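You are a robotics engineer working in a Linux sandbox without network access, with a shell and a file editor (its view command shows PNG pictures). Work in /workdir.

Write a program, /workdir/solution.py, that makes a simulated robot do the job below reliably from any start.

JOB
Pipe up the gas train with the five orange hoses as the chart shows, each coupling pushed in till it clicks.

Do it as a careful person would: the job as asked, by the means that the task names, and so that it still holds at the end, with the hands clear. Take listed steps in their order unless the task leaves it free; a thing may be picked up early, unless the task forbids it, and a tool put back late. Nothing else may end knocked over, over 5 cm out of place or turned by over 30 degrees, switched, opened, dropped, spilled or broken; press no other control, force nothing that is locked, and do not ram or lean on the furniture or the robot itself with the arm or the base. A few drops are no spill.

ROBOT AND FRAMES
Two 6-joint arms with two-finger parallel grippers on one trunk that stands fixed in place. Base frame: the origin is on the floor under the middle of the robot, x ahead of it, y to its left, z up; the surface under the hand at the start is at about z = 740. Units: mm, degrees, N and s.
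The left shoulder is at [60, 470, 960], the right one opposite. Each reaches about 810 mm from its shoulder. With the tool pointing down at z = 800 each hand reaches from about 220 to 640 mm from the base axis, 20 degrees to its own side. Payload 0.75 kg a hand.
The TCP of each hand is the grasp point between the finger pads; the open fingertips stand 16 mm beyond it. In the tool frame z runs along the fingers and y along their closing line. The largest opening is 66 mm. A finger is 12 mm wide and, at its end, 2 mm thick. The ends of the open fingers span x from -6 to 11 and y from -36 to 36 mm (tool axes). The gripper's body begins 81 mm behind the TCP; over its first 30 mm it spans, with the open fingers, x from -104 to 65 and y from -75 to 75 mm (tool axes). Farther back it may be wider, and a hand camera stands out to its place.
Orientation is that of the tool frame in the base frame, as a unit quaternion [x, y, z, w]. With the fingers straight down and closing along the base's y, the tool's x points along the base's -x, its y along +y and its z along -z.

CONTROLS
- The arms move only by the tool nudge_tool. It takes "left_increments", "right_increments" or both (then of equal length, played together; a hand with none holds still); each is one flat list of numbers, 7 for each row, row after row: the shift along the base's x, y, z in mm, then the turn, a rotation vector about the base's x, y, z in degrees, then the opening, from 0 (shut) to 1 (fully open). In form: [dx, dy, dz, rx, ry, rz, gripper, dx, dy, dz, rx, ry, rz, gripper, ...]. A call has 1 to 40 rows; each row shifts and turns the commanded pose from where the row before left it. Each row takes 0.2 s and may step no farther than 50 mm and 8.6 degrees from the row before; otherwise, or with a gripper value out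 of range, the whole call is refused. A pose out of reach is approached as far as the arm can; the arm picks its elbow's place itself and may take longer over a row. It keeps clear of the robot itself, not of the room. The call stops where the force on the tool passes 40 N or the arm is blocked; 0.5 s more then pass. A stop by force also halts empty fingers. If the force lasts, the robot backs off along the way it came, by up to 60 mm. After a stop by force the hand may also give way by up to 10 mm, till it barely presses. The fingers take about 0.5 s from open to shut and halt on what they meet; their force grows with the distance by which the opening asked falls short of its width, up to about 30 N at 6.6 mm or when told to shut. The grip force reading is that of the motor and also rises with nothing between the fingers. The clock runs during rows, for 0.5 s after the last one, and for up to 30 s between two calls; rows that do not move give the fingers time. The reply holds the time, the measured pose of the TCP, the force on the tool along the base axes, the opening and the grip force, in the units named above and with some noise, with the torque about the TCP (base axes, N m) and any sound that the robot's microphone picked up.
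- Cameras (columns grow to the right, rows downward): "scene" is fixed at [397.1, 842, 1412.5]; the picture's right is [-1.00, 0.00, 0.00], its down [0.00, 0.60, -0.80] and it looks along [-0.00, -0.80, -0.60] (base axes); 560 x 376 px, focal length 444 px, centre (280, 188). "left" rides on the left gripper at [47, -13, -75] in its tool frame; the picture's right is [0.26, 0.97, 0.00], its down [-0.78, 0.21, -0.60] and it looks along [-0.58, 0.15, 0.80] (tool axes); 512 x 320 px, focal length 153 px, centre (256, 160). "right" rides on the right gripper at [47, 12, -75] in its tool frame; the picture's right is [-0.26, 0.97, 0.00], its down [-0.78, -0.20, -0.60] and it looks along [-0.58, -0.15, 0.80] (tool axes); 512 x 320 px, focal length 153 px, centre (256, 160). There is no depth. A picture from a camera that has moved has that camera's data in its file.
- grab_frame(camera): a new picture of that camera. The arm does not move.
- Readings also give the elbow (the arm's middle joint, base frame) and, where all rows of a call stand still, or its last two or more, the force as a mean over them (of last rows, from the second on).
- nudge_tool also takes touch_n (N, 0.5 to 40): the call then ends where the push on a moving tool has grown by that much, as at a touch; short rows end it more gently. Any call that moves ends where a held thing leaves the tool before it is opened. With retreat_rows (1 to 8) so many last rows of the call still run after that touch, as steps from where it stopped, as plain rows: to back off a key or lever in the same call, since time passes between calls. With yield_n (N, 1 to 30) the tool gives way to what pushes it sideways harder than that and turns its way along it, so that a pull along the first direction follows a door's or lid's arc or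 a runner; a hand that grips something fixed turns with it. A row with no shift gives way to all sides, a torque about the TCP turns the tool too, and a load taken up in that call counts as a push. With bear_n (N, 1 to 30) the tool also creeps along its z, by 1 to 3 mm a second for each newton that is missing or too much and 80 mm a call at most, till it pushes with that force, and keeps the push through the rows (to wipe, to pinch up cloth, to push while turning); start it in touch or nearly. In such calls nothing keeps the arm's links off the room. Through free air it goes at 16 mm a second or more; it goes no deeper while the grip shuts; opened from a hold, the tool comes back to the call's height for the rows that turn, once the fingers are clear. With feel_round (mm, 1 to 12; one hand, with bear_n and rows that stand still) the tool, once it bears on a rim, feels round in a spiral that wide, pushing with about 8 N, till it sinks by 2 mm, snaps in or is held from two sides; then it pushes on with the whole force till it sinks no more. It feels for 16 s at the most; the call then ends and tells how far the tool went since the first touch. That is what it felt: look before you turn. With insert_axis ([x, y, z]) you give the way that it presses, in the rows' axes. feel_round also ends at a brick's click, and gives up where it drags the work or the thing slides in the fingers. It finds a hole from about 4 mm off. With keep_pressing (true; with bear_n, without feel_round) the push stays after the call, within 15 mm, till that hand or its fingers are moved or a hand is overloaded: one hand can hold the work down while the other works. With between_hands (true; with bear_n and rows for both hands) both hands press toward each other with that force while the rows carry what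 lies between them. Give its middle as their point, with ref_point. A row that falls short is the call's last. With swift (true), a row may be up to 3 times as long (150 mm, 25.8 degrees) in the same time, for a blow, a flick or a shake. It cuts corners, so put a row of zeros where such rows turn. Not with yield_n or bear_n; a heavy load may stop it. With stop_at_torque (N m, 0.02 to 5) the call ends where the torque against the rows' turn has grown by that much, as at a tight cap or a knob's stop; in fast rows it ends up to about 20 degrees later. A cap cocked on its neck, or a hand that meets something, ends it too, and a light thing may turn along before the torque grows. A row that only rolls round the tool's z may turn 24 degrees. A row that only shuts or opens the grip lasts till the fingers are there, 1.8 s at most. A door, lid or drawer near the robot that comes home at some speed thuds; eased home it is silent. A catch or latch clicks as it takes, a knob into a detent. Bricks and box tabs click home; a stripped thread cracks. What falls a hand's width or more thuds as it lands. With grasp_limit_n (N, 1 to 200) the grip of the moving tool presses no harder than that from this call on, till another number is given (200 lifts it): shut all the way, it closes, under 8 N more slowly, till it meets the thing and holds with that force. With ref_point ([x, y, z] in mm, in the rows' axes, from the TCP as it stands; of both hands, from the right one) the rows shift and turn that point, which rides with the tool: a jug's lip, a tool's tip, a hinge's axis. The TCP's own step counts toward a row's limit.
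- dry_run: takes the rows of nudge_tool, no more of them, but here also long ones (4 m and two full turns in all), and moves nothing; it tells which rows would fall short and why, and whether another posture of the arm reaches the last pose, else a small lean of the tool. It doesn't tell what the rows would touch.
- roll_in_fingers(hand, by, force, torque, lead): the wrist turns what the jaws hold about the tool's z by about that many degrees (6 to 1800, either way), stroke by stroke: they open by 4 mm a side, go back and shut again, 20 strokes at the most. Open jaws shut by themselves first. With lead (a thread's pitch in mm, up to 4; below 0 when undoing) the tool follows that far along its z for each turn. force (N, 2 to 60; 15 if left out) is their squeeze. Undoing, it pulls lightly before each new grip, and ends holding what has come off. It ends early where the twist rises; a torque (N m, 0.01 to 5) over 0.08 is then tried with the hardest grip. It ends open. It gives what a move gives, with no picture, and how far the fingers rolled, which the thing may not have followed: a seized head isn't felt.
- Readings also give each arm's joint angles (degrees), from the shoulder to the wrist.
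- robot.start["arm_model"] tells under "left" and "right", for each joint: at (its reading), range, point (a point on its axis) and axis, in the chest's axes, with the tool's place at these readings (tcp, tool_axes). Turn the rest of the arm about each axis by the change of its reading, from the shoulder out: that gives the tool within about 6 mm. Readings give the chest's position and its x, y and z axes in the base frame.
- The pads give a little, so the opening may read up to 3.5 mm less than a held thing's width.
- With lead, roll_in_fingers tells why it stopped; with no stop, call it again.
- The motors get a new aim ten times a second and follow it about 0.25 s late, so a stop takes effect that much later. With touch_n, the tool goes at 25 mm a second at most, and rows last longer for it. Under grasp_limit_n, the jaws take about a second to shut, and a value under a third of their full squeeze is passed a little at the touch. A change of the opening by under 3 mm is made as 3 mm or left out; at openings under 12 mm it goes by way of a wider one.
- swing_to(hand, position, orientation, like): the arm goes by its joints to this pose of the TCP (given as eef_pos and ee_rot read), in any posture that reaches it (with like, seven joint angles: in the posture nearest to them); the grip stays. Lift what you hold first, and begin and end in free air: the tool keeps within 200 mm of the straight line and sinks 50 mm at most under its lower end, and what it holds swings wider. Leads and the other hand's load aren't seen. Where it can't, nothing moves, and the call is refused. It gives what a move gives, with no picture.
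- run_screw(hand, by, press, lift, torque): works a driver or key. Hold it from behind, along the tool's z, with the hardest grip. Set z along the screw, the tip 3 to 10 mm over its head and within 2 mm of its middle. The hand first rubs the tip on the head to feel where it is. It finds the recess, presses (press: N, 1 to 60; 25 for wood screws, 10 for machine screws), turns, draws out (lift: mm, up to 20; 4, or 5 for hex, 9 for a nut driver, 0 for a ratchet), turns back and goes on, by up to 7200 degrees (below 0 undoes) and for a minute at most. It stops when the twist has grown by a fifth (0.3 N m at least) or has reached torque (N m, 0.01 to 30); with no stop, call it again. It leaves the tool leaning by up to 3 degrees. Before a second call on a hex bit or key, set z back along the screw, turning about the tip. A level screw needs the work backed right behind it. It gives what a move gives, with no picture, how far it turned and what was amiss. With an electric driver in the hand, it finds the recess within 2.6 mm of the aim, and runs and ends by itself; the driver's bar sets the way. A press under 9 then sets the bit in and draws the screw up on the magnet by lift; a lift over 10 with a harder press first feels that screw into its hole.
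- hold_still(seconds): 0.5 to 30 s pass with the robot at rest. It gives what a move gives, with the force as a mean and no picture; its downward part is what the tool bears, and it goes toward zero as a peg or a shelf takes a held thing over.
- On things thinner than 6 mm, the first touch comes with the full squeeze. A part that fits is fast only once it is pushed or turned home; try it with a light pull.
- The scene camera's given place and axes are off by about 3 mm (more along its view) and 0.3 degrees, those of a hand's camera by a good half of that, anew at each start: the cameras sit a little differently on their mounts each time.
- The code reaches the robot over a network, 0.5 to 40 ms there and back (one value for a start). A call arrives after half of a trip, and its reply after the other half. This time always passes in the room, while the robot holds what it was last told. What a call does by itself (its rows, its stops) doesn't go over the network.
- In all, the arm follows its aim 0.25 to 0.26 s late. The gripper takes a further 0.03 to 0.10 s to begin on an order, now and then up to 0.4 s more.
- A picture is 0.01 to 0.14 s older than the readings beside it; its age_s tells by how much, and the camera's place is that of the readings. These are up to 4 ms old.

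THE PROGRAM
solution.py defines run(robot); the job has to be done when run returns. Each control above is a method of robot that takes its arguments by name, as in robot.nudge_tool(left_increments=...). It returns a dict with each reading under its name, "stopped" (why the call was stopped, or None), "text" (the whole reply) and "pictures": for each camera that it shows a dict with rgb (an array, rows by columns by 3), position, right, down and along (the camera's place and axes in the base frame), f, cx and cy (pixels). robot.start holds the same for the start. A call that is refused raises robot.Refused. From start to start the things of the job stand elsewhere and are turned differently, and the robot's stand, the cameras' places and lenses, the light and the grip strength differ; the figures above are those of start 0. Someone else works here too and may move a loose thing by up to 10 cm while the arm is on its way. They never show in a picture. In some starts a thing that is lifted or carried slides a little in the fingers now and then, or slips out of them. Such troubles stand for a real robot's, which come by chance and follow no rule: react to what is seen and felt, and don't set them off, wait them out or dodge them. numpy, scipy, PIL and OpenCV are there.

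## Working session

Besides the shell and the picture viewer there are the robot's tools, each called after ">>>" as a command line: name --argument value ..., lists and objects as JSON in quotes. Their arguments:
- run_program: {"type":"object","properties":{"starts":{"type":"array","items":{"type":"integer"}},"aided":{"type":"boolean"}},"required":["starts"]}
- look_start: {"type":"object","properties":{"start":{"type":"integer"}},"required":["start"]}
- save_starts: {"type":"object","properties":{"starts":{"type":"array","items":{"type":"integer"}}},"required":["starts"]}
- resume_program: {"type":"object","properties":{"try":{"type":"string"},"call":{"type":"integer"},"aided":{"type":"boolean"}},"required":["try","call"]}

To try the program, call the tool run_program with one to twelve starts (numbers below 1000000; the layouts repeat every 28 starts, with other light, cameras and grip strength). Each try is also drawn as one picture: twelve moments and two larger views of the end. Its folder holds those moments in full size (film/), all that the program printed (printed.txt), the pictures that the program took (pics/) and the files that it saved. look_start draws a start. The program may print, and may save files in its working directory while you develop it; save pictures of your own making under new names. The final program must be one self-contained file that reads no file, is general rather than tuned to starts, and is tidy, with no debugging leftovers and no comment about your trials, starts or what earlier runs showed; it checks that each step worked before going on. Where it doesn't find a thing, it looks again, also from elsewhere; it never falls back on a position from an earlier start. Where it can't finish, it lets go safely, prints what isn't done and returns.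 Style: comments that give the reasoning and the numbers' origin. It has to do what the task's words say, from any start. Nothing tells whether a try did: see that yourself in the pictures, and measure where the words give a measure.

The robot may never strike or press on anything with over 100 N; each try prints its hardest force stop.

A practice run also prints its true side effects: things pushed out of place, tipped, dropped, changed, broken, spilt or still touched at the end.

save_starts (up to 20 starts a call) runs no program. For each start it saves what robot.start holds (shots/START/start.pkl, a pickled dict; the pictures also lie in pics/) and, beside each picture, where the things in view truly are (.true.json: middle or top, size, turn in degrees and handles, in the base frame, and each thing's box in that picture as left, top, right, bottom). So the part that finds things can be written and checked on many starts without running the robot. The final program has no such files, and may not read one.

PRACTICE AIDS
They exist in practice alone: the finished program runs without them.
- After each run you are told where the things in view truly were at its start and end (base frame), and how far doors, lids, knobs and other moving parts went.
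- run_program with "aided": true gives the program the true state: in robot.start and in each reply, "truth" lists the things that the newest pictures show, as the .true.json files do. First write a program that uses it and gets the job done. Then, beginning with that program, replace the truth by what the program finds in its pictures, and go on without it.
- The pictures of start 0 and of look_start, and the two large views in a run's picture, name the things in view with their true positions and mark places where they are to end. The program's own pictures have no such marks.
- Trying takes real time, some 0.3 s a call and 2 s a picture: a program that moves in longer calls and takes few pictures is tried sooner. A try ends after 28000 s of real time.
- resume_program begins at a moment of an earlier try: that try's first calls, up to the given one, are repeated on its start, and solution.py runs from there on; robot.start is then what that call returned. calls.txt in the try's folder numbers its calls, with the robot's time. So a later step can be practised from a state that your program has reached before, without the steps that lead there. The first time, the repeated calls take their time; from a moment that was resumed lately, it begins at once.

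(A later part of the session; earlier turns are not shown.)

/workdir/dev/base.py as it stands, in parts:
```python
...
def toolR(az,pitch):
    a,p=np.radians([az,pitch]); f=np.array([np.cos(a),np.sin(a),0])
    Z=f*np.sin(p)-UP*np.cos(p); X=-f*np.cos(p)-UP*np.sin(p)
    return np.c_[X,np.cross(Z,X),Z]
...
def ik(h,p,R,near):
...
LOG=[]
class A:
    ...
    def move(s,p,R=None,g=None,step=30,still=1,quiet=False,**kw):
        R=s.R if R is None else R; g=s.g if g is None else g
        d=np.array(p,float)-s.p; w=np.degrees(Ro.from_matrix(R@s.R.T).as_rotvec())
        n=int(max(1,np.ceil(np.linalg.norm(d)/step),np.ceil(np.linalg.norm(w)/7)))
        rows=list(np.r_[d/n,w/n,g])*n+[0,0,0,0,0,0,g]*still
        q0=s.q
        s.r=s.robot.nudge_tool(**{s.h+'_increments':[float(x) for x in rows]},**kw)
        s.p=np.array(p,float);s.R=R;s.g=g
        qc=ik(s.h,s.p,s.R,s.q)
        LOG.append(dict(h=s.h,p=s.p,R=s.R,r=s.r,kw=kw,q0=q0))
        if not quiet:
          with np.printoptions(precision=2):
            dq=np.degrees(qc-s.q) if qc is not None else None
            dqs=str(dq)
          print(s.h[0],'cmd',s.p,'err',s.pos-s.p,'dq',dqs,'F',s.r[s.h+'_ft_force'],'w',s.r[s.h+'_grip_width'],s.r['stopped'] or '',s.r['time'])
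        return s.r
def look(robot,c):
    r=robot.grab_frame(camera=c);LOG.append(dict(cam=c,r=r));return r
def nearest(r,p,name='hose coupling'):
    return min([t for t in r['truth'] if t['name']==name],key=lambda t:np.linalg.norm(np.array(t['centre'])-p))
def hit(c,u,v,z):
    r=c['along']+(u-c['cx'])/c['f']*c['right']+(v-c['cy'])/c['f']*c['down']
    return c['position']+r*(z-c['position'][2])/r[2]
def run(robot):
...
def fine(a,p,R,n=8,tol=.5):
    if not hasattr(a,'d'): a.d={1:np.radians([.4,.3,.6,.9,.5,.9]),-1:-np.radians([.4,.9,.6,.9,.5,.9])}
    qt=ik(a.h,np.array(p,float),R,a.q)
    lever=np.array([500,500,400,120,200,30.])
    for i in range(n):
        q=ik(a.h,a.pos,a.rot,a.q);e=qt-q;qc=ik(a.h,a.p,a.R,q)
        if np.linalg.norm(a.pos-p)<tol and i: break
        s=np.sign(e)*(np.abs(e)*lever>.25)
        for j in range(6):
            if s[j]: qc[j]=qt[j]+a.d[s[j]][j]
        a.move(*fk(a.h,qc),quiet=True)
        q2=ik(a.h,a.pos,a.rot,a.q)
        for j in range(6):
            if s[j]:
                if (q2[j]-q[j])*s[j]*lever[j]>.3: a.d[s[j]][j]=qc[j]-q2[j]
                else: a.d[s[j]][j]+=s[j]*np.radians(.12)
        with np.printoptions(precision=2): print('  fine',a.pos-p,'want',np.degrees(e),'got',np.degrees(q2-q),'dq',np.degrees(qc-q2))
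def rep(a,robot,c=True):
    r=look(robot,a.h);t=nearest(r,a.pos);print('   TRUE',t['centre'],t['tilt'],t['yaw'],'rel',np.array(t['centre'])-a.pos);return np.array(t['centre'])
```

View /workdir/tmp/a.png

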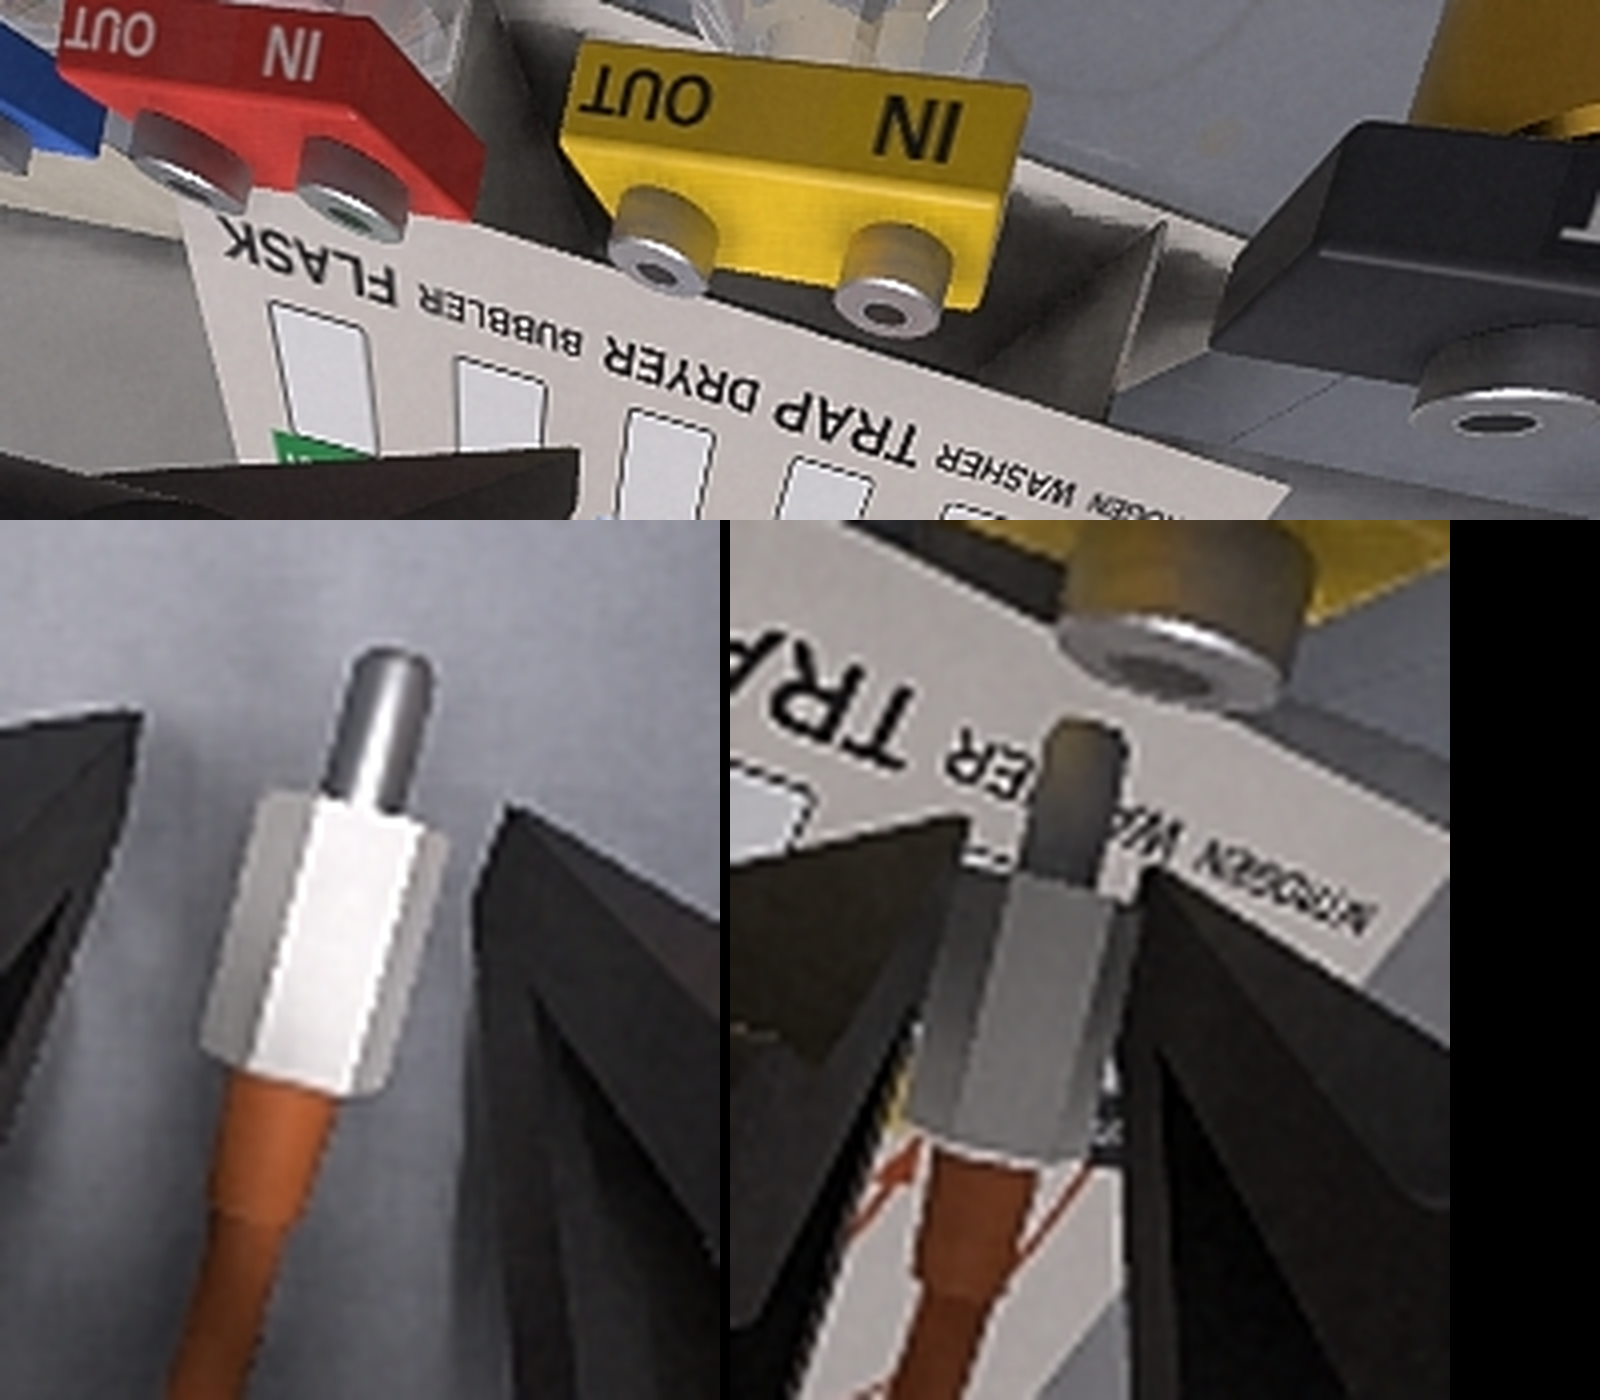

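```bash
cd /workdir; cat > dev/vis0.py <<'E'
import numpy as np, cv2, json, pickle
from PIL import Image
from scipy.spatial.transform import Rotation as Ro
from scipy.optimize import least_squares
np.set_printoptions(precision=2,suppress=True,linewidth=190)
UP=np.array([0,0,1.])
def load(path):
    c=json.load(open(path.replace('.png','.json')));c={k:np.array(v) if isinstance(v,list) else v for k,v in c.items()}
    c['rgb']=np.array(Image.open(path).convert('RGB'));return c
def unit(v): return v/np.maximum(np.linalg.norm(v,axis=-1,keepdims=True),1e-9)
class View:
    def __init__(s,c):
        s.img=c['rgb'].astype(np.float32);s.f=c['f'];s.c=np.array([c['cx'],c['cy']]);s.o=np.array(c['position'],float)
        s.R=Ro.from_matrix(np.c_[c['right'],c['down'],c['along']]).as_matrix()
        hsv=cv2.cvtColor(cv2.GaussianBlur(s.img,(0,0),.7)/255,cv2.COLOR_RGB2HSV);s.hsv=hsv
    def proj(s,P,o=None,R=None):
        d=(P-(s.o if o is None else o))@(s.R if R is None else R)
        return d[...,:2]/np.maximum(d[...,2:],1)*s.f+s.c
    def member(s,k):
        h,sat,v=s.hsv.transpose(2,0,1)
        if HUES[k] is None: return np.clip((.33-v)/.06,0,1)*np.clip((.4-sat)/.1,0,1)
        dh=np.abs((h-HUES[k][0]+180)%360-180)
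        return np.clip((HUES[k][1]-dh)/4+.5,0,1)*np.clip((sat-HUES[k][2])/.12+.5,0,1)*(v>.06)
HUES=[None,(49,10,.55),(358,11,.45),(218,16,.5),(275,22,.35),(138,28,.35)]
DIM=dict(S=115.,d=22.,L=80.,W=30.,H=20.,zt=862.,rh=9.,rr=9.,rb=3.5,r=1.5,zb=756.,br=35.,dx=0.)
def ports(D): return [(k,(2.5-k)*D['S']+o*D['d']) for k,oo in enumerate([[0],[1,-1],[1,-1],[1,-1],[0],[1,-1]]) for o in oo]
def edges(D,eye,n=(14,5,4)):
    """points, tangents, outward dirs, head index, kind, in the rack frame"""
    P=[];T=[];N=[];K=[];C=[]
    half=np.array([D['W'],D['L'],D['H']])/2;inner=half-D['r'];cnt=[n[1],n[0],n[2]]
    for k in range(6):
        c=np.array([0,(2.5-k)*D['S'],D['zt']-D['rh']-D['H']/2]);e=eye-c
        for ax in range(3):
            i,j=[a for a in range(3) if a!=ax]
            for si in (1,-1):
                for sj in (1,-1):
                    vi,vj=e[i]*si>half[i],e[j]*sj>half[j]
                    p=np.zeros((cnt[ax],3));p[:,ax]=np.linspace(-1,1,cnt[ax])*(half[ax]-3.5);p[:,i]=si*inner[i];p[:,j]=sj*inner[j]
                    t=np.eye(3)[ax];nn=unit(np.cross(t,p-e));nn*=np.sign(nn[:,i]*si+nn[:,j]*sj)[:,None]
                    P.append(c+p+nn*D['r']);T.append(np.tile(t,(len(p),1)));N.append(nn);K+=[k]*len(p);C+=[0 if vi!=vj else -1]*len(p)
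    a=np.linspace(0,2*np.pi,16,endpoint=False);rad=np.c_[np.cos(a),np.sin(a),0*a];tan=np.cross(UP,rad)
    for k,y in ports(D):
        c=np.array([D['dx'],y,D['zt']]);e=eye-c
        front=rad@unit(e*[1,1,0])
        P.append(c+rad*D['rb']);T.append(tan);N.append(rad);K+=[k]*16;C+=[1 if e[2]>.2*np.linalg.norm(e) else -1]*16
        P.append(c+rad*D['rr']-UP*D['rh']);T.append(tan);N.append(rad);K+=[k]*16;C+=list(np.where((front>.2)&(e[2]>0),2,-1))
        P.append(c+rad*(D['rr']-.3)-UP*.3);T.append(tan);N.append(rad);K+=[k]*16;C+=list(np.where((front<-.1)&(e[2]>0),3,-1))
        side=unit(np.cross(UP,e));w=D['rr']/np.linalg.norm(e[:2])
        for sg in (1,-1):
            nn=sg*side*np.sqrt(max(0,1-w*w))+unit(e*[1,1,0])*w
            P.append(c+nn*D['rr']-np.outer([.25,.45,.65,.85],UP)*D['rh']);T.append(np.tile(UP,(4,1)));N.append(np.tile(nn,(4,1)));K+=[k]*4;C+=[4]*4
    return np.vstack(P),np.vstack(T),np.vstack(N),np.array(K),np.array(C)
def hidden(D,eye,P):
    d=eye-P;out=np.zeros(len(P),bool);d=np.where(np.abs(d)<1e-6,1e-6,d)
    boxes=[(np.array([0,(2.5-k)*D['S'],D['zt']-D['rh']-D['H']/2]),np.array([D['W'],D['L'],D['H']])/2-1.) for k in range(6)]
    for c,h in boxes:
        a,b=(c-h-P)/d,(c+h-P)/d;lo=np.minimum(a,b).max(1);hi=np.maximum(a,b).min(1);out|=(hi>lo)&(lo>0)&(lo<1)
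    for k,y in ports(D):
        q=P[:,:2]-[0,y];dd=(d[:,:2]**2).sum(1);t=-(q*d[:,:2]).sum(1)/dd;m=((q+t[:,None]*d[:,:2])**2).sum(1)
        w=np.sqrt(np.maximum((D['rr']+.7)**2-m,0)/dd);za,zb=(D['zt']-D['rh']-P[:,2])/d[:,2],(D['zt']+.7-P[:,2])/d[:,2]
        lo=np.maximum(t-w,np.minimum(za,zb));hi=np.minimum(t+w,np.maximum(za,zb));out|=(hi>lo)&(lo>0)&((q**2).sum(1)>(D['rr']+1)**2)
    return out
def samp(img,pts): return cv2.remap(img,(pts[...,0]-.5).astype(np.float32),(pts[...,1]-.5).astype(np.float32),cv2.INTER_LINEAR,borderMode=cv2.BORDER_REPLICATE)
def measure(v,D,o,R,reach,kinds):
    P,T,N,K,C=edges(D,o);H,W=v.img.shape[:2]
    uv=v.proj(P,o,R);ok=np.isin(C,kinds)&~hidden(D,o,P)&(((P-o)@R[:,2])>15)&(uv>3).all(1)&(uv<[W-3,H-3]).all(1)
    idx=np.flatnonzero(ok);P,T,N,K,C,uv=[a[ok] for a in (P,T,N,K,C,uv)]
    t=unit(v.proj(P+T*.1,o,R)-uv);n=np.c_[-t[:,1],t[:,0]];n*=np.sign(((v.proj(P+N*.1,o,R)-uv)*n).sum(1))[:,None]
    offs=np.arange(-reach-2,reach+2.1,.5);pts=uv[:,None]+offs[None,:,None]*n[:,None]
    I=sum(samp(v.img,pts+t[:,None]*a) for a in (-1,0,1))/3
    if not hasattr(v,'mem'): v.mem=[v.member(k).astype(np.float32) for k in range(6)]
    M=np.zeros(pts.shape[:2])
    for k in range(6):
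        if (K==k).any(): M[K==k]=samp(v.mem[k],pts[K==k])
    dI=I[:,5:-3]-I[:,3:-5];g=np.linalg.norm(dI,axis=2)/(I[:,4:-4].mean(2)+25)
    mi,mo=M[:,:-8],M[:,8:]
    gate=np.select([C[:,None]==0,C[:,None]==1,C[:,None]==2],[mi*(1-mo),1.*(dI.sum(2)>0),mo*(1-mi)],1.)
    peak=(g>=np.roll(g,1,1))&(g>np.roll(g,-1,1));peak[:,[0,-1]]=False
    sub=.25*(np.roll(g,-1,1)-np.roll(g,1,1))/np.maximum(2*g-np.roll(g,1,1)-np.roll(g,-1,1),1e-6)
    return idx,P,C,uv,n,offs[4:-4]+sub*peak,peak*gate*g**2/(g**2+.15**2)
def fit(v,D,o,R,sig=(5,2.5),sched=((12,6),(8,3),(4,1.5),(3,.8),(2,.5)),kinds=(0,1,2,3,4)):
    o0,R0=o,R;x=np.zeros(6);prior=np.diag(1/np.r_[[sig[0]]*3,[sig[1]]*3]**2)
    pose=lambda x:(o0+x[:3],Ro.from_rotvec(np.radians(x[3:])).as_matrix()@R0)
    for reach,s in sched:
        o,R=pose(x);idx,P,C,uv,n,off,sc=measure(v,D,o,R,reach,(0,) if s>2 else kinds)
        J=np.stack([((v.proj(P,*pose(x+e*.01))-uv)*n).sum(1)/.01 for e in np.eye(6)],1);dx=np.zeros(6)
        for it in range(6):
            r=off-(J@dx)[:,None];w=sc*np.exp(-.5*(r/s)**2);tot=w.sum(1);m=(w*off).sum(1)/(tot+1e-9);wt=tot/(tot+.15)
            A=J.T@(J*wt[:,None])/(4*s*s)+prior;dx=np.linalg.solve(A,J.T@(wt*m)/(4*s*s)-prior@x)
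        x=x+dx
    return *pose(x),dict(x=x,idx=idx,obs=uv+n*m[:,None],n=n,wt=wt,C=C,res=m-J@dx,cov=np.linalg.inv(A))
def draw(v,D,o,R,info,out,s=3):
    im=cv2.resize(v.img.astype(np.uint8),None,fx=s,fy=s,interpolation=cv2.INTER_CUBIC)
    P=edges(D,o)[0][info['idx']]
    for p,w in zip(v.proj(P,o,R)*s,info['wt']): cv2.circle(im,(int(p[0]),int(p[1])),1,(0,255,0) if w>.5 else (255,0,255),-1)
    if out: Image.fromarray(im).save(out)
    return im
E
cat > tmp/cal.py <<'E'
import sys;sys.path.insert(0,'dev')
from vis0 import *
import glob
files=['runs/003_start0/pics/%03d_left.png'%i for i in (5,7,10,12,60)]+['runs/005_start0/pics/%03d_left.png'%i for i in (30,33,36)]+['runs/006_start0/pics/%03d_left.png'%i for i in (48,102)]
org=np.array([559,56,0.]);V=[View(load(f)) for f in files];poses=[(v.o-org,v.R) for v in V];D=dict(DIM)
keys=['d','L','W','H','rh','rr','rb','r','dx']
for rnd in range(5):
    infos=[]
    for i,v in enumerate(V):
        o,R,info=fit(v,D,*poses[i],sched=((20,10),(12,6),(8,3),(4,1.5),(3,1)) if rnd<2 else ((4,1.5),(3,.8),(2,.5)));poses[i]=(o,R);infos.append(info)
    def res(p):
        Dd=dict(D,**dict(zip(keys,p)));r=[]
        for i,v in enumerate(V):
            x=p[len(keys)+6*i:][:6];o,R=poses[i][0]+x[:3],Ro.from_rotvec(np.radians(x[3:])).as_matrix()@poses[i][1];I=infos[i]
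            r+=[((v.proj(edges(Dd,o)[0][I['idx']],o,R)-I['obs'])*I['n']).sum(1)*np.sqrt(I['wt']),x/20]
        return np.concatenate(r)
    f=least_squares(res,np.r_[[D[k] for k in keys],np.zeros(6*len(V))],loss='soft_l1',f_scale=.5,max_nfev=4)
    D.update(zip(keys,f.x));print({k:round(float(D[k]),2) for k in keys},np.std(f.fun))
for i,v in enumerate(V):
    o,R=poses[i];I=infos[i];print(files[i],o+org-v.o,np.degrees(Ro.from_matrix(R@v.R.T).as_rotvec()),'tool',np.degrees(Ro.from_matrix(v.R.T@R).as_rotvec()),(I['wt']>.5).sum(),len(I['wt']),np.sqrt(np.diag(I['cov'])))
Image.fromarray(np.vstack([draw(V[i],D,*poses[i],infos[i],None)[:450] for i in (1,2,8)])).save('tmp/a.png')
E
time python3 tmp/cal.py
```

```text
{'d': 22.01, 'L': 78.95, 'W': 33.34, 'H': 19.85, 'rh': 9.71, 'rr': 9.17, 'rb': 3.54, 'r': 4.11, 'dx': -0.92} 0.46166907190686496
{'d': 21.97, 'L': 75.31, 'W': 32.17, 'H': 17.85, 'rh': 9.98, 'rr': 9.25, 'rb': 3.51, 'r': 2.4, 'dx': -0.18} 0.3496554262538612
{'d': 21.98, 'L': 74.34, 'W': 32.1, 'H': 18.16, 'rh': 10.03, 'rr': 9.31, 'rb': 3.46, 'r': 2.62, 'dx': -0.12} 0.22592212869354497
{'d': 21.99, 'L': 74.14, 'W': 32.02, 'H': 18.28, 'rh': 10.03, 'rr': 9.33, 'rb': 3.47, 'r': 2.58, 'dx': -0.01} 0.21501579927735281
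{'d': 22.0, 'L': 74.11, 'W': 32.05, 'H': 18.32, 'rh': 10.03, 'rr': 9.35, 'rb': 3.47, 'r': 2.58, 'dx': 0.02} 0.21263972058018027
runs/003_start0/pics/005_left.png [-2.47 -3.2  -5.11] [-2.22  0.71  0.99] tool [ 0.74  1.41 -1.98] 311 347 [1.61 1.16 2.83 0.11 0.65 0.18]
runs/003_start0/pics/007_left.png [-2.25 -2.79 -4.97] [-2.13  0.49  1.02] tool [ 0.5   1.35 -1.93] 304 338 [0.86 0.48 1.76 0.06 0.58 0.1 ]
runs/003_start0/pics/010_left.png [-1.74  0.05 -5.3 ] [-1.59  0.6   1.31] tool [-0.09  1.49 -1.54] 294 328 [0.45 0.18 0.85 0.04 0.43 0.05]
runs/003_start0/pics/012_left.png [-2.1   0.23 -5.32] [-1.53  0.67  1.52] tool [-0.04  1.68 -1.5 ] 269 288 [0.29 0.17 0.67 0.04 0.39 0.05]
runs/003_start0/pics/060_left.png [-0.39 -3.5  -3.25] [-2.02 -0.28  1.46] tool [ 0.02  0.5  -2.46] 288 435 [1.63 0.92 2.93 0.1  0.69 0.15]
runs/005_start0/pics/030_left.png [ 0.68 -2.39 -3.57] [-1.19 -1.03  1.68] tool [-1.6   0.88 -1.4 ] 277 608 [1.96 0.49 1.95 0.07 0.68 0.07]
runs/005_start0/pics/033_left.png [-1.24 -3.58 -4.46] [-1.98  0.51  1.04] tool [ 0.81  1.42 -1.61] 156 178 [1.24 1.09 1.86 0.2  0.71 0.31]
runs/005_start0/pics/036_left.png [-1.58 -2.81 -4.14] [-2.21  0.41  1.01] tool [ 0.79  1.39 -1.88] 168 186 [0.53 0.35 1.01 0.09 0.55 0.13]
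runs/006_start0/pics/048_left.png [-1.77 -3.01 -4.69] [-2.19  0.18  0.96] tool [ 0.59  1.32 -1.91] 166 184 [0.32 0.24 0.78 0.07 0.48 0.09]
runs/006_start0/pics/102_left.png [-2.07 -2.5  -6.6 ] [-2.24 -0.16  0.79] tool [ 0.26  1.24 -2.02] 211 241 [0.52 0.58 1.5  0.08 0.57 0.17]
real	1m2.905s
user	1m4.266s
sys	0m0.272s
```

View /workdir/tmp/a.png

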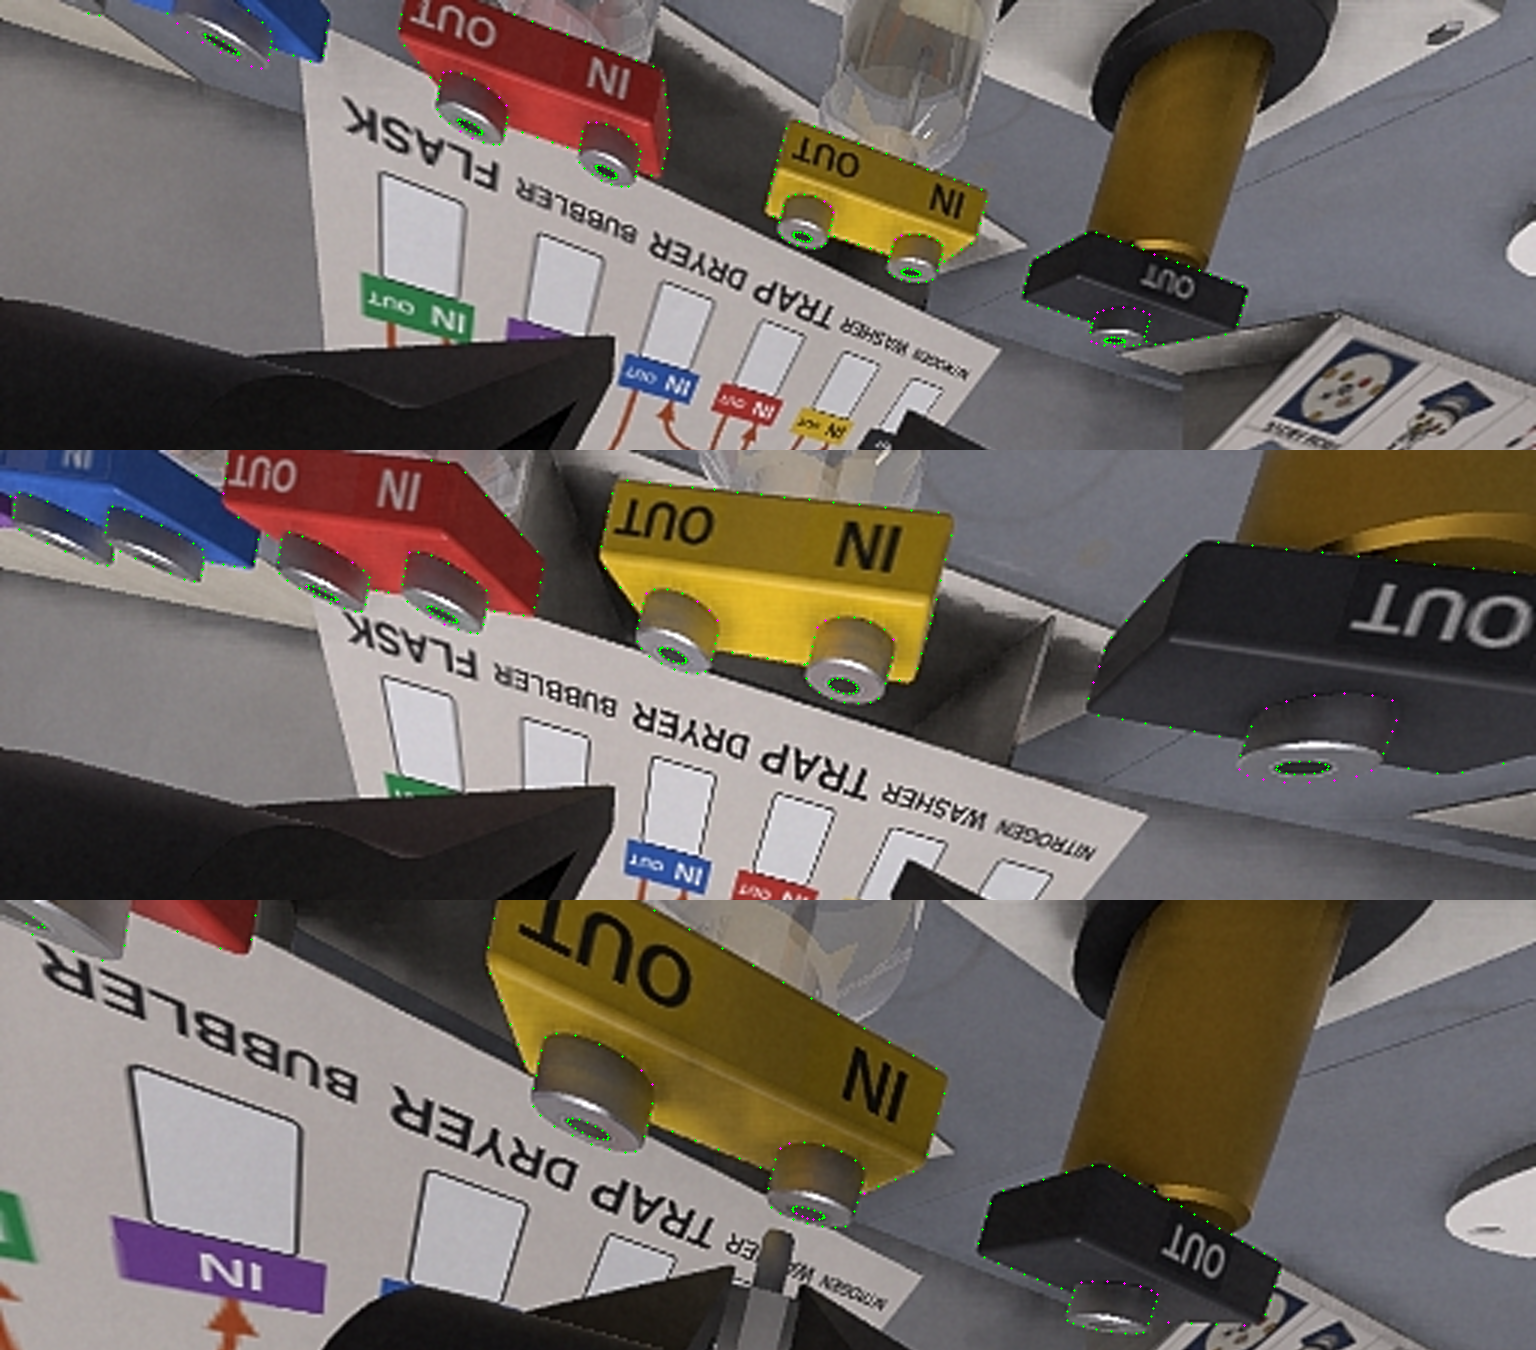

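```bash
cd /workdir; sed -i "s/^DIM=dict.*/DIM=dict(S=115.,d=22.,L=74.,W=32.,H=18.2,zt=866.,rh=10.,rr=9.35,rb=3.5,r=2.5,dx=0.)/" dev/vis0.py; cat >> dev/vis0.py <<'E'
CD=dict(hn=11.,st=14.,rs=3.1,rv=8.08,sl=11.,r1=5.,r2=4.2,ch=.8)
def cedges(D,c,B,eye):
    """B columns: two radial axes, axis. kinds 0 plain, 1 orange inside, 2 orange outside"""
    e=(eye-c)@B;P=[];T=[];N=[];C=[];Z=UP
    toward=unit(e*[1,1,0]);side=np.cross(Z,toward);dist=np.linalg.norm(e[:2])
    def add(p,t,n,kind,ok=True):
        p=np.atleast_2d(p);P.append(p);T.append(np.broadcast_to(t,p.shape));N.append(np.broadcast_to(n,p.shape));C.extend(np.where(np.broadcast_to(ok,len(p)),kind,-1))
    def clear(s,r):
        return (np.abs(s)-D['hn'])*dist/max(1e-3,-np.sign(s[0])*e[2])>np.sqrt(D['rv']**2-r*r) if np.sign(s[0])*e[2]<0 else True
    for sg in (1,-1):
        nn=sg*side+toward*4/dist
        s=D['hn']+np.linspace(1.5,D['st']-2.5,6);add(nn*D['rs']+np.outer(s,Z),Z,nn,0,clear(s,D['rs']))
        f=np.linspace(.12,.88,5);s=-D['hn']-f*D['sl'];add(np.outer(D['r1']+f*(D['r2']-D['r1']),nn)+np.outer(s,Z),Z,nn,1,clear(s,D['r1']))
    sg=1 if e[2]<D['hn']+D['st'] else -1
    for a in (-.6,-.3,0,.3,.6):
        rad=sg*toward*np.cos(a)+side*np.sin(a);add(rad*(D['rs']-D['ch'])+Z*(D['hn']+D['st']),np.cross(Z,rad),Z,3)
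    a=np.arange(6)*np.pi/3;V=np.c_[np.cos(a),np.sin(a),0*a]*D['rv'];M=(V+np.roll(V,-1,0))/2;vis=((e-M)*M).sum(1)>.06*np.linalg.norm(e)*7
    for i in range(6):
        add(V[i]+np.outer(np.linspace(-.8,.8,5)*D['hn'],Z),Z,unit(V[i]),4 if vis[i]!=vis[i-1] else 5,vis[i]|vis[i-1])
        for sg in (1,-1):
            t=V[(i+1)%6]-V[i];add(M[i]+np.outer([-.28,0,.28],t)+sg*Z*D['hn'],unit(t),sg*Z,6 if sg>0 else 7,vis[i])
    return c+np.vstack(P)@B.T,np.vstack(T)@B.T,np.vstack(N)@B.T,np.array(C)
def orange(v):
    if not hasattr(v,'org'):
        h,s,val=v.hsv.transpose(2,0,1);v.org=(np.clip((11-np.abs(h-19))/3+.5,0,1)*np.clip((s-.45)/.12+.5,0,1)*(val>.08)).astype(np.float32)
    return v.org
def cmeasure(v,D,c,B,reach):
    P,T,N,C=cedges(D,c,B,v.o);ok=C>=0;idx=np.flatnonzero(ok);P,T,N,C=P[ok],T[ok],N[ok],C[ok];uv=v.proj(P)
    t=unit(v.proj(P+T*.1)-uv);n=np.c_[-t[:,1],t[:,0]];n*=np.sign(((v.proj(P+N*.1)-uv)*n).sum(1))[:,None]
    offs=np.arange(-reach-2,reach+2.1,.5);pts=uv[:,None]+offs[None,:,None]*n[:,None]
    I=sum(samp(v.img,pts+t[:,None]*a) for a in (-.7,0,.7))/3;M=samp(orange(v),pts)
    dI=I[:,5:-3]-I[:,3:-5];g=np.linalg.norm(dI,axis=2)/(I[:,4:-4].mean(2)+25);mi,mo=M[:,:-8],M[:,8:]
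    gate=np.where(C[:,None]==1,mi*(1-mo),1-mi)
    peak=(g>=np.roll(g,1,1))&(g>np.roll(g,-1,1));peak[:,[0,-1]]=False
    sub=.25*(np.roll(g,-1,1)-np.roll(g,1,1))/np.maximum(2*g-np.roll(g,1,1)-np.roll(g,-1,1),1e-6)
    return idx,P,C,uv,n,offs[4:-4]+sub*peak,peak*gate*g**2/(g**2+.12**2)
def cfit(v,D,c0,B0,sig,sched=((8,4),(6,2.5),(4,1.5),(3,.8),(2,.5))):
    x=np.zeros(6);prior=np.diag(1/np.array(sig,float)**2)
    pose=lambda x:(c0+B0@x[:3],B0@Ro.from_rotvec(np.radians(x[3:])).as_matrix())
    for reach,s in sched:
        c,B=pose(x);idx,P,C,uv,n,off,sc=cmeasure(v,D,c,B,reach)
        if s>2: sc=sc*(C!=5)[:,None]
        Q=(P-c)@B
        def moved(x): c,B=pose(x);return c+Q@B.T
        J=np.stack([((v.proj(moved(x+e*.01))-uv)*n).sum(1)/.01 for e in np.eye(6)],1);J[np.isin(C,(0,1,3)),5]=0;dx=np.zeros(6)
        for it in range(6):
            r=off-(J@dx)[:,None];w=sc*np.exp(-.5*(r/s)**2);tot=w.sum(1);m=(w*off).sum(1)/(tot+1e-9);wt=tot/(tot+.15)
            A=J.T@(J*wt[:,None])/(2*s*s)+prior;dx=np.linalg.solve(A,J.T@(wt*m)/(2*s*s)-prior@x)
        x=x+dx
    return *pose(x),dict(x=x,idx=idx,obs=uv+n*m[:,None],n=n,wt=wt,C=C,res=m-J@dx,cov=np.linalg.inv(A),score=np.minimum(tot,1).mean())
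def cdraw(v,D,c,B,info,s=8,half=50):
    u=v.proj(c).astype(int);x0,y0=max(0,u[0]-half*2//3),max(0,u[1]-half)
    im=cv2.resize(v.img.astype(np.uint8)[y0:y0+2*half,x0:x0+half*4//3],None,fx=s,fy=s,interpolation=cv2.INTER_CUBIC)
    for p,w in zip((v.proj(cedges(D,c,B,v.o)[0][info['idx']])-[x0,y0])*s,info['wt']): cv2.circle(im,(int(p[0]),int(p[1])),2,(0,255,0) if w>.5 else (255,0,255),-1)
    return im
E
cat > tmp/cal2.py <<'E'
import sys;sys.path.insert(0,'dev')
from vis0 import *
L=pickle.load(open('runs/005_start0/log.pkl','rb'))+pickle.load(open('runs/006_start0/log.pkl','rb'))
V=[];poses=[];last=None
for e in L:
    if e.get('h')=='left': last=e['r']
    if e.get('cam')=='left' and last and (last['left_grip_width']<20 or (last['left_eef_pos'][2]<760)):
        v=View(e['r']['pictures']['left']);R=Ro.from_quat(last['left_ee_rot']).as_matrix();p=np.array(last['left_eef_pos'])
        v.o=(v.o-p)@R;v.R=R.T@v.R;th=np.radians(60);a=np.array([np.sin(th),0,np.cos(th)]);y=np.array([0,1.,0])
        V.append(v);poses.append((np.array([-3,0,6.]),np.c_[y,np.cross(a,y),a]))
V=V[:9];poses=poses[:9];print(V[0].o,V[0].R)
D=dict(CD);keys=['hn','st','rs','sl','r1','r2','ch'];keys=['hn','st','rs','r1','r2']
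for rnd in range(4):
    infos=[]
    for i,v in enumerate(V):
        c,B,info=cfit(v,D,*poses[i],(3,3,5,3,3,15),**({} if rnd==0 else dict(sched=((3,1),(2,.5),(2,.5)))));poses[i]=(c,B);infos.append(info)
    def res(p):
        Dd=dict(D,**dict(zip(keys,p)));r=[]
        for i,v in enumerate(V):
            x=p[len(keys)+6*i:][:6];c,B=poses[i];c,B=c+x[:3],B@Ro.from_rotvec(np.radians(x[3:])).as_matrix();I=infos[i]
            r+=[((v.proj(cedges(Dd,c,B,v.o)[0][I['idx']])-I['obs'])*I['n']).sum(1)*np.sqrt(I['wt']),x/10]
        return np.concatenate(r)
    f=least_squares(res,np.r_[[D[k] for k in keys],np.zeros(6*len(V))],loss='soft_l1',f_scale=.5,max_nfev=4)
    D.update(zip(keys,f.x));print({k:round(float(D[k]),2) for k in keys},np.std(f.fun))
for (c,B),I in zip(poses,infos): print(c,np.degrees(np.arctan2(B[0,2],B[2,2])).round(1),np.degrees(B[1,2]).round(1),'tip',c+B[:,2]*(D['hn']+D['st']),I['score'].round(2),np.sqrt(np.diag(I['cov'])))
Image.fromarray(np.hstack([cdraw(V[i],D,*poses[i],infos[i],6) for i in (0,2,3,7)])).save('tmp/a.png')
E
time python3 tmp/cal2.py
```

```text
[ 46.54 -12.63 -75.25] [[ 0.25 -0.78 -0.58]
 [ 0.97  0.2   0.15]
 [ 0.   -0.6   0.8 ]]
{'hn': 10.93, 'st': 13.57, 'rs': 3.26, 'r1': 4.71, 'r2': 4.01} 0.24899645560496136
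{'hn': 10.85, 'st': 13.37, 'rs': 3.32, 'r1': 4.61, 'r2': 4.02} 0.21522157014795834
{'hn': 10.84, 'st': 13.18, 'rs': 3.33, 'r1': 4.59, 'r2': 4.02} 0.2011149098512386
{'hn': 10.79, 'st': 13.17, 'rs': 3.34, 'r1': 4.59, 'r2': 4.03} 0.19713177003661198
[-5.56  0.7  10.  ] 58.5 2.1 tip [14.85  1.59 22.52] 0.85 [0.12 0.69 0.14 1.58 0.38 1.38]
[-5.65 -1.93 10.1 ] 59.2 0.8 tip [14.93 -1.6  22.37] 0.83 [0.11 0.68 0.13 1.61 0.37 1.39]
[-5.57 -2.03  9.89] 58.7 1.2 tip [14.89 -1.55 22.34] 0.88 [0.11 0.67 0.13 1.57 0.37 1.38]
[-5.19 -2.16 10.11] 59.2 1.2 tip [15.38 -1.67 22.39] 0.75 [0.12 0.67 0.13 1.6  0.39 1.41]
[-5.68 -2.05 11.96] 59.8 1.0 tip [15.04 -1.63 23.99] 0.84 [0.12 0.69 0.13 1.62 0.39 1.45]
[-5.41 -1.97 12.09] 60.4 1.0 tip [15.43 -1.55 23.91] 0.83 [0.12 0.69 0.13 1.63 0.39 1.46]
[-5.53 -1.9  12.1 ] 60.5 1.0 tip [15.31 -1.48 23.91] 0.83 [0.12 0.69 0.13 1.63 0.39 1.46]
[-1.56 -2.47  7.28] 69.0 0.1 tip [20.81 -2.45 15.86] 0.63 [0.12 0.59 0.15 1.65 0.4  1.37]
[-5.39 -1.97 11.88] 60.0 0.9 tip [15.36 -1.61 23.85] 0.8 [0.12 0.69 0.12 1.61 0.4  1.46]
real	0m9.568s
user	0m10.777s
sys	0m0.152s
```

View /workdir/tmp/a.png

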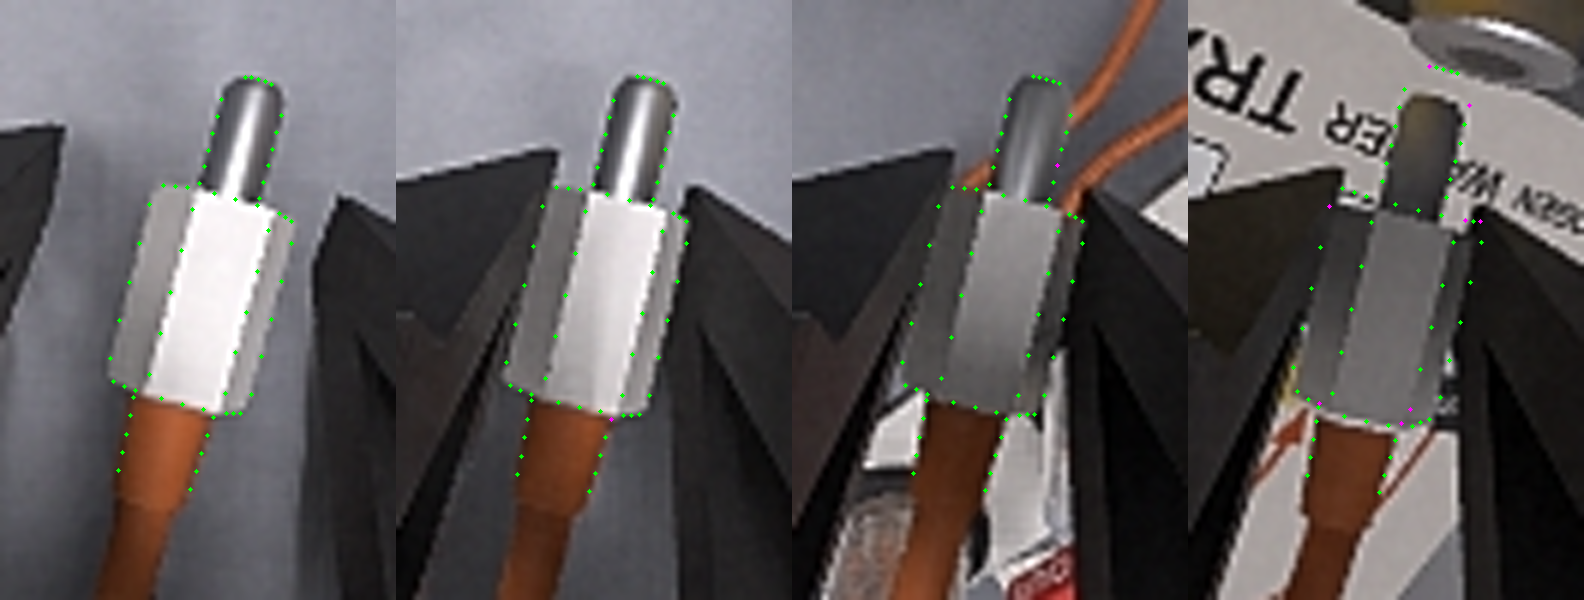

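```bash
cd /workdir; sed -i "s/^CD=dict.*/CD=dict(hn=10.9,st=13.3,rs=3.3,rv=8.08,sl=11.,r1=4.65,r2=4.02,ch=.8)/" dev/vis0.py
python3 - <<'E'
s=open('/workdir/dev/base.py').read()
s=s.replace("        qc=ik(s.h,s.p,s.R,s.q)\n        LOG","        if 'now the measured' in s.r['text']: s.p,s.R=s.pos,s.rot\n        qc=ik(s.h,s.p,s.R,s.q)\n        LOG")
s=s.replace("        with np.printoptions(precision=2): print('  fine'","        if 0: print('  fine'")
s+='''
def sense(a,robot,org,port):
    r=look(robot,a.h);v=View(r['pictures'][a.h]);t=nearest(r,a.pos)
    o,R,I=fit(v,DIM,v.o-org,v.R);dR=R@v.R.T
    w=View(r['pictures'][a.h]);w.o=(v.o-a.pos)@a.rot;w.R=a.rot.T@v.R
    if not hasattr(a,'held'):
        th=np.radians(60);ax=np.array([np.sin(th),0,np.cos(th)]);y=np.array([0,1.,0]);a.held=(np.array([-5,-1,11.]),np.c_[y,np.cross(ax,y),ax])
    c,B,K=cfit(w,CD,*a.held,(2,2,2,3,3,15),sched=((4,1.5),(3,.8),(2,.5)));a.held=(c,B)
    M=R@w.R.T;tip=o+M@(c+B[:,2]*24.2-w.o);ax=M@B[:,2]
    err=tip-[0,port,DIM['zt']]
    print('   SEEN tip-socket',err,'axis',np.degrees(ax[:2]),'held',c,'%.2f'%K['score'],'TRUE',t['centre'],t['tilt'])
    return err,ax,dR
'''
open('/workdir/dev/base.py','w').write(s)
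E
cat > dev/e4.py <<'E'
def main(robot):
    G=toolR(10,60);org=np.array([559,56,0.])
    L=A(robot,'left',(np.array([548,250,915.]),G,0))
    for h in (8,3,2,2):
        e,ax,dR=sense(L,robot,org,194.5)
        w=np.cross(ax,-UP);G=Ro.from_rotvec(dR.T@w).as_matrix()@L.rot
        tip=L.held[0]+L.held[1][:,2]*24.2
        fine(L,L.pos+L.rot@tip-dR.T@(e-[0,0,h])-G@tip,G,n=4)
    sense(L,robot,org,194.5)
    for i in range(16):
        r=L.move(L.p+[0,0,-4]);sense(L,robot,org,194.5)
        if 'click' in r['text']: print(r['text']);print(list(r));break
    L.move(L.pos,L.rot)
    r=L.move(L.p,g=.45,still=3);rep(L,robot)
    r=L.move(L.p-G[:,2]*80);rep(L,robot)
    r=L.move([330,300,1000],toolR(0,0));r=look(robot,'left');r=look(robot,'scene')
    for t in r['truth']: print(t)
E
cat dev/vis0.py dev/base.py dev/e4.py > solution.py
```

```text
(no output)
```

>>> resume_program --try "runs/005_start0" --call 31 --aided true

```text
start 0: the program ran to its end; ended at 69 s after 61 calls; force stops 1, the hardest at 44 N; side effects: none; picture: runs/007_start0/film.png
truly, at the start (base frame, mm): gas hose middle [286.0, 160.0, 744.0]; hose coupling middle [273.0, 341.0, 747.0], turned 3.0 degrees; hose coupling middle [295.0, -21.0, 747.0], turned -177.0 degrees; gas hose middle [381.0, 18.0, 744.0]; hose coupling middle [412.0, 197.0, 747.0], turned -10.0 degrees; hose coupling middle [343.0, -160.0, 747.0], turned 168.0 degrees; gas hose middle [490.0, 121.0, 744.0]; hose coupling middle [487.0, 301.0, 747.0], turned 5.0 degrees; hose coupling middle [464.0, -58.0, 747.0], turned 169.0 degrees; gas hose middle [433.0, -101.0, 744.0]; hose coupling middle [444.0, 81.0, 747.0], turned -5.0 degrees; hose coupling middle [427.0, -282.0, 747.0], turned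 180.0 degrees; gas hose middle [465.0, 189.0, 745.0]; hose coupling middle [440.0, 369.0, 747.0], turned 6.0 degrees; hose coupling middle [493.0, 10.0, 748.0], turned -169.0 degrees; hose chart middle [755.0, 175.0, 913.0], turned -107.0 degrees
truly, at the end (base frame, mm): gas hose middle [286.0, 160.0, 744.0]; hose coupling middle [273.0, 341.0, 747.0], turned 3.0 degrees; hose coupling middle [295.0, -21.0, 747.0], turned -177.0 degrees; gas hose middle [550.0, 152.0, 904.0]; hose coupling middle [556.0, 255.0, 882.0], turned 98.0 degrees; hose coupling middle [520.0, 58.0, 775.0], turned 82.0 degrees; gas hose middle [490.0, 121.0, 744.0]; hose coupling middle [487.0, 302.0, 747.0], turned 5.0 degrees; hose coupling middle [469.0, -59.0, 747.0], turned 170.0 degrees; gas hose middle [436.0, -100.0, 744.0]; hose coupling middle [444.0, 81.0, 747.0], turned -3.0 degrees; hose coupling middle [426.0, -282.0, 747.0], turned 178.0 degrees; gas hose middle [464.0, 189.0, 745.0]; hose coupling middle [440.0, 369.0, 747.0], turned 6.0 degrees; hose coupling middle [495.0, 10.0, 748.0], turned -167.0 degrees; yellow tray middle [400.0, -505.0, 757.0], turned -90.0 degrees
0.3  -0.6   0.32  0.1  -0.52  0.9 ] F [-0.8, 1.3, -2.5] w 29.7  68.9
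{'name': 'gas hose', 'centre': [286.0, 160.0, 744.0], 'corners': [[275.0, 320.0, 747.0], [294.0, 0.0, 747.0], [294.0, 0.0, 747.0], [275.0, 320.0, 747.0]], 'top_z': 747.0}
{'name': 'hose coupling', 'centre': [273.0, 341.0, 747.0], 'size': [16.0, 14.0, 47.0], 'yaw': 3.0, 'tilt': 90, 'foot_top_z': [740.0, 754.0]}
{'name': 'hose coupling', 'centre': [295.0, -21.0, 747.0], 'size': [16.0, 14.0, 47.0], 'yaw': -177.0, 'tilt': 90, 'foot_top_z': [740.0, 754.0]}
{'name': 'gas hose', 'centre': [550.0, 152.0, 904.0], 'corners': [[522.0, 66.0, 795.0], [522.0, 66.0, 795.0], [558.0, 255.0, 903.0], [558.0, 255.0, 903.0]], 'top_z': 960.0}
{'name': 'hose coupling', 'centre': [556.0, 255.0, 882.0], 'size': [16.0, 14.0, 47.0], 'yaw': 98.0, 'tilt': 4, 'foot_top_z': [858.0, 906.0]}
{'name': 'hose coupling', 'centre': [520.0, 58.0, 775.0], 'size': [16.0, 14.0, 47.0], 'yaw': 82.0, 'tilt': 22, 'foot_top_z': [750.0, 800.0]}
{'name': 'gas hose', 'centre': [490.0, 121.0, 744.0], 'corners': [[472.0, -38.0, 747.0], [472.0, -38.0, 747.0], [489.0, 280.0, 747.0], [489.0, 280.0, 747.0]], 'top_z': 747.0}
{'name': 'hose coupling', 'centre': [487.0, 302.0, 747.0], 'size': [16.0, 14.0, 47.0], 'yaw': 5.0, 'tilt': 90, 'foot_top_z': [740.0, 754.0]}
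{'name': 'hose coupling', 'centre': [469.0, -59.0, 747.0], 'size': [16.0, 14.0, 47.0], 'yaw': 170.0, 'tilt': 90, 'foot_top_z': [740.0, 754.0]}
{'name': 'gas hose', 'centre': [436.0, -100.0, 744.0], 'corners': [[427.0, -260.0, 747.0], [427.0, -260.0, 747.0], [442.0, 60.0, 747.0], [442.0, 60.0, 747.0]], 'top_z': 747.0}
{'name': 'hose coupling', 'centre': [444.0, 81.0, 747.0], 'size': [16.0, 14.0, 47.0], 'yaw': -3.0, 'tilt': 90, 'foot_top_z': [740.0, 754.0]}
{'name': 'hose coupling', 'centre': [426.0, -282.0, 747.0], 'size': [16.0, 14.0, 47.0], 'yaw': 178.0, 'tilt': 90, 'foot_top_z': [740.0, 754.0]}
{'name': 'gas hose', 'centre': [464.0, 189.0, 745.0], 'corners': [[442.0, 347.0, 747.0], [490.0, 31.0, 749.0], [490.0, 31.0, 749.0], [442.0, 347.0, 747.0]], 'top_z': 750.0}
{'name': 'hose coupling', 'centre': [440.0, 369.0, 747.0], 'size': [16.0, 14.0, 47.0], 'yaw': 6.0, 'tilt': 90, 'foot_top_z': [740.0, 754.0]}
{'name': 'hose coupling', 'centre': [495.0, 10.0, 748.0], 'size': [16.0, 14.0, 47.0], 'yaw': -167.0, 'tilt': 87, 'foot_top_z': [739.0, 756.0]}
{'name': 'yellow tray', 'centre': [400.0, -505.0, 757.0], 'size': [125.0, 170.0, 35.0], 'yaw': -90.0, 'tilt': 0, 'foot_top_z': [740.0, 775.0]}
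```

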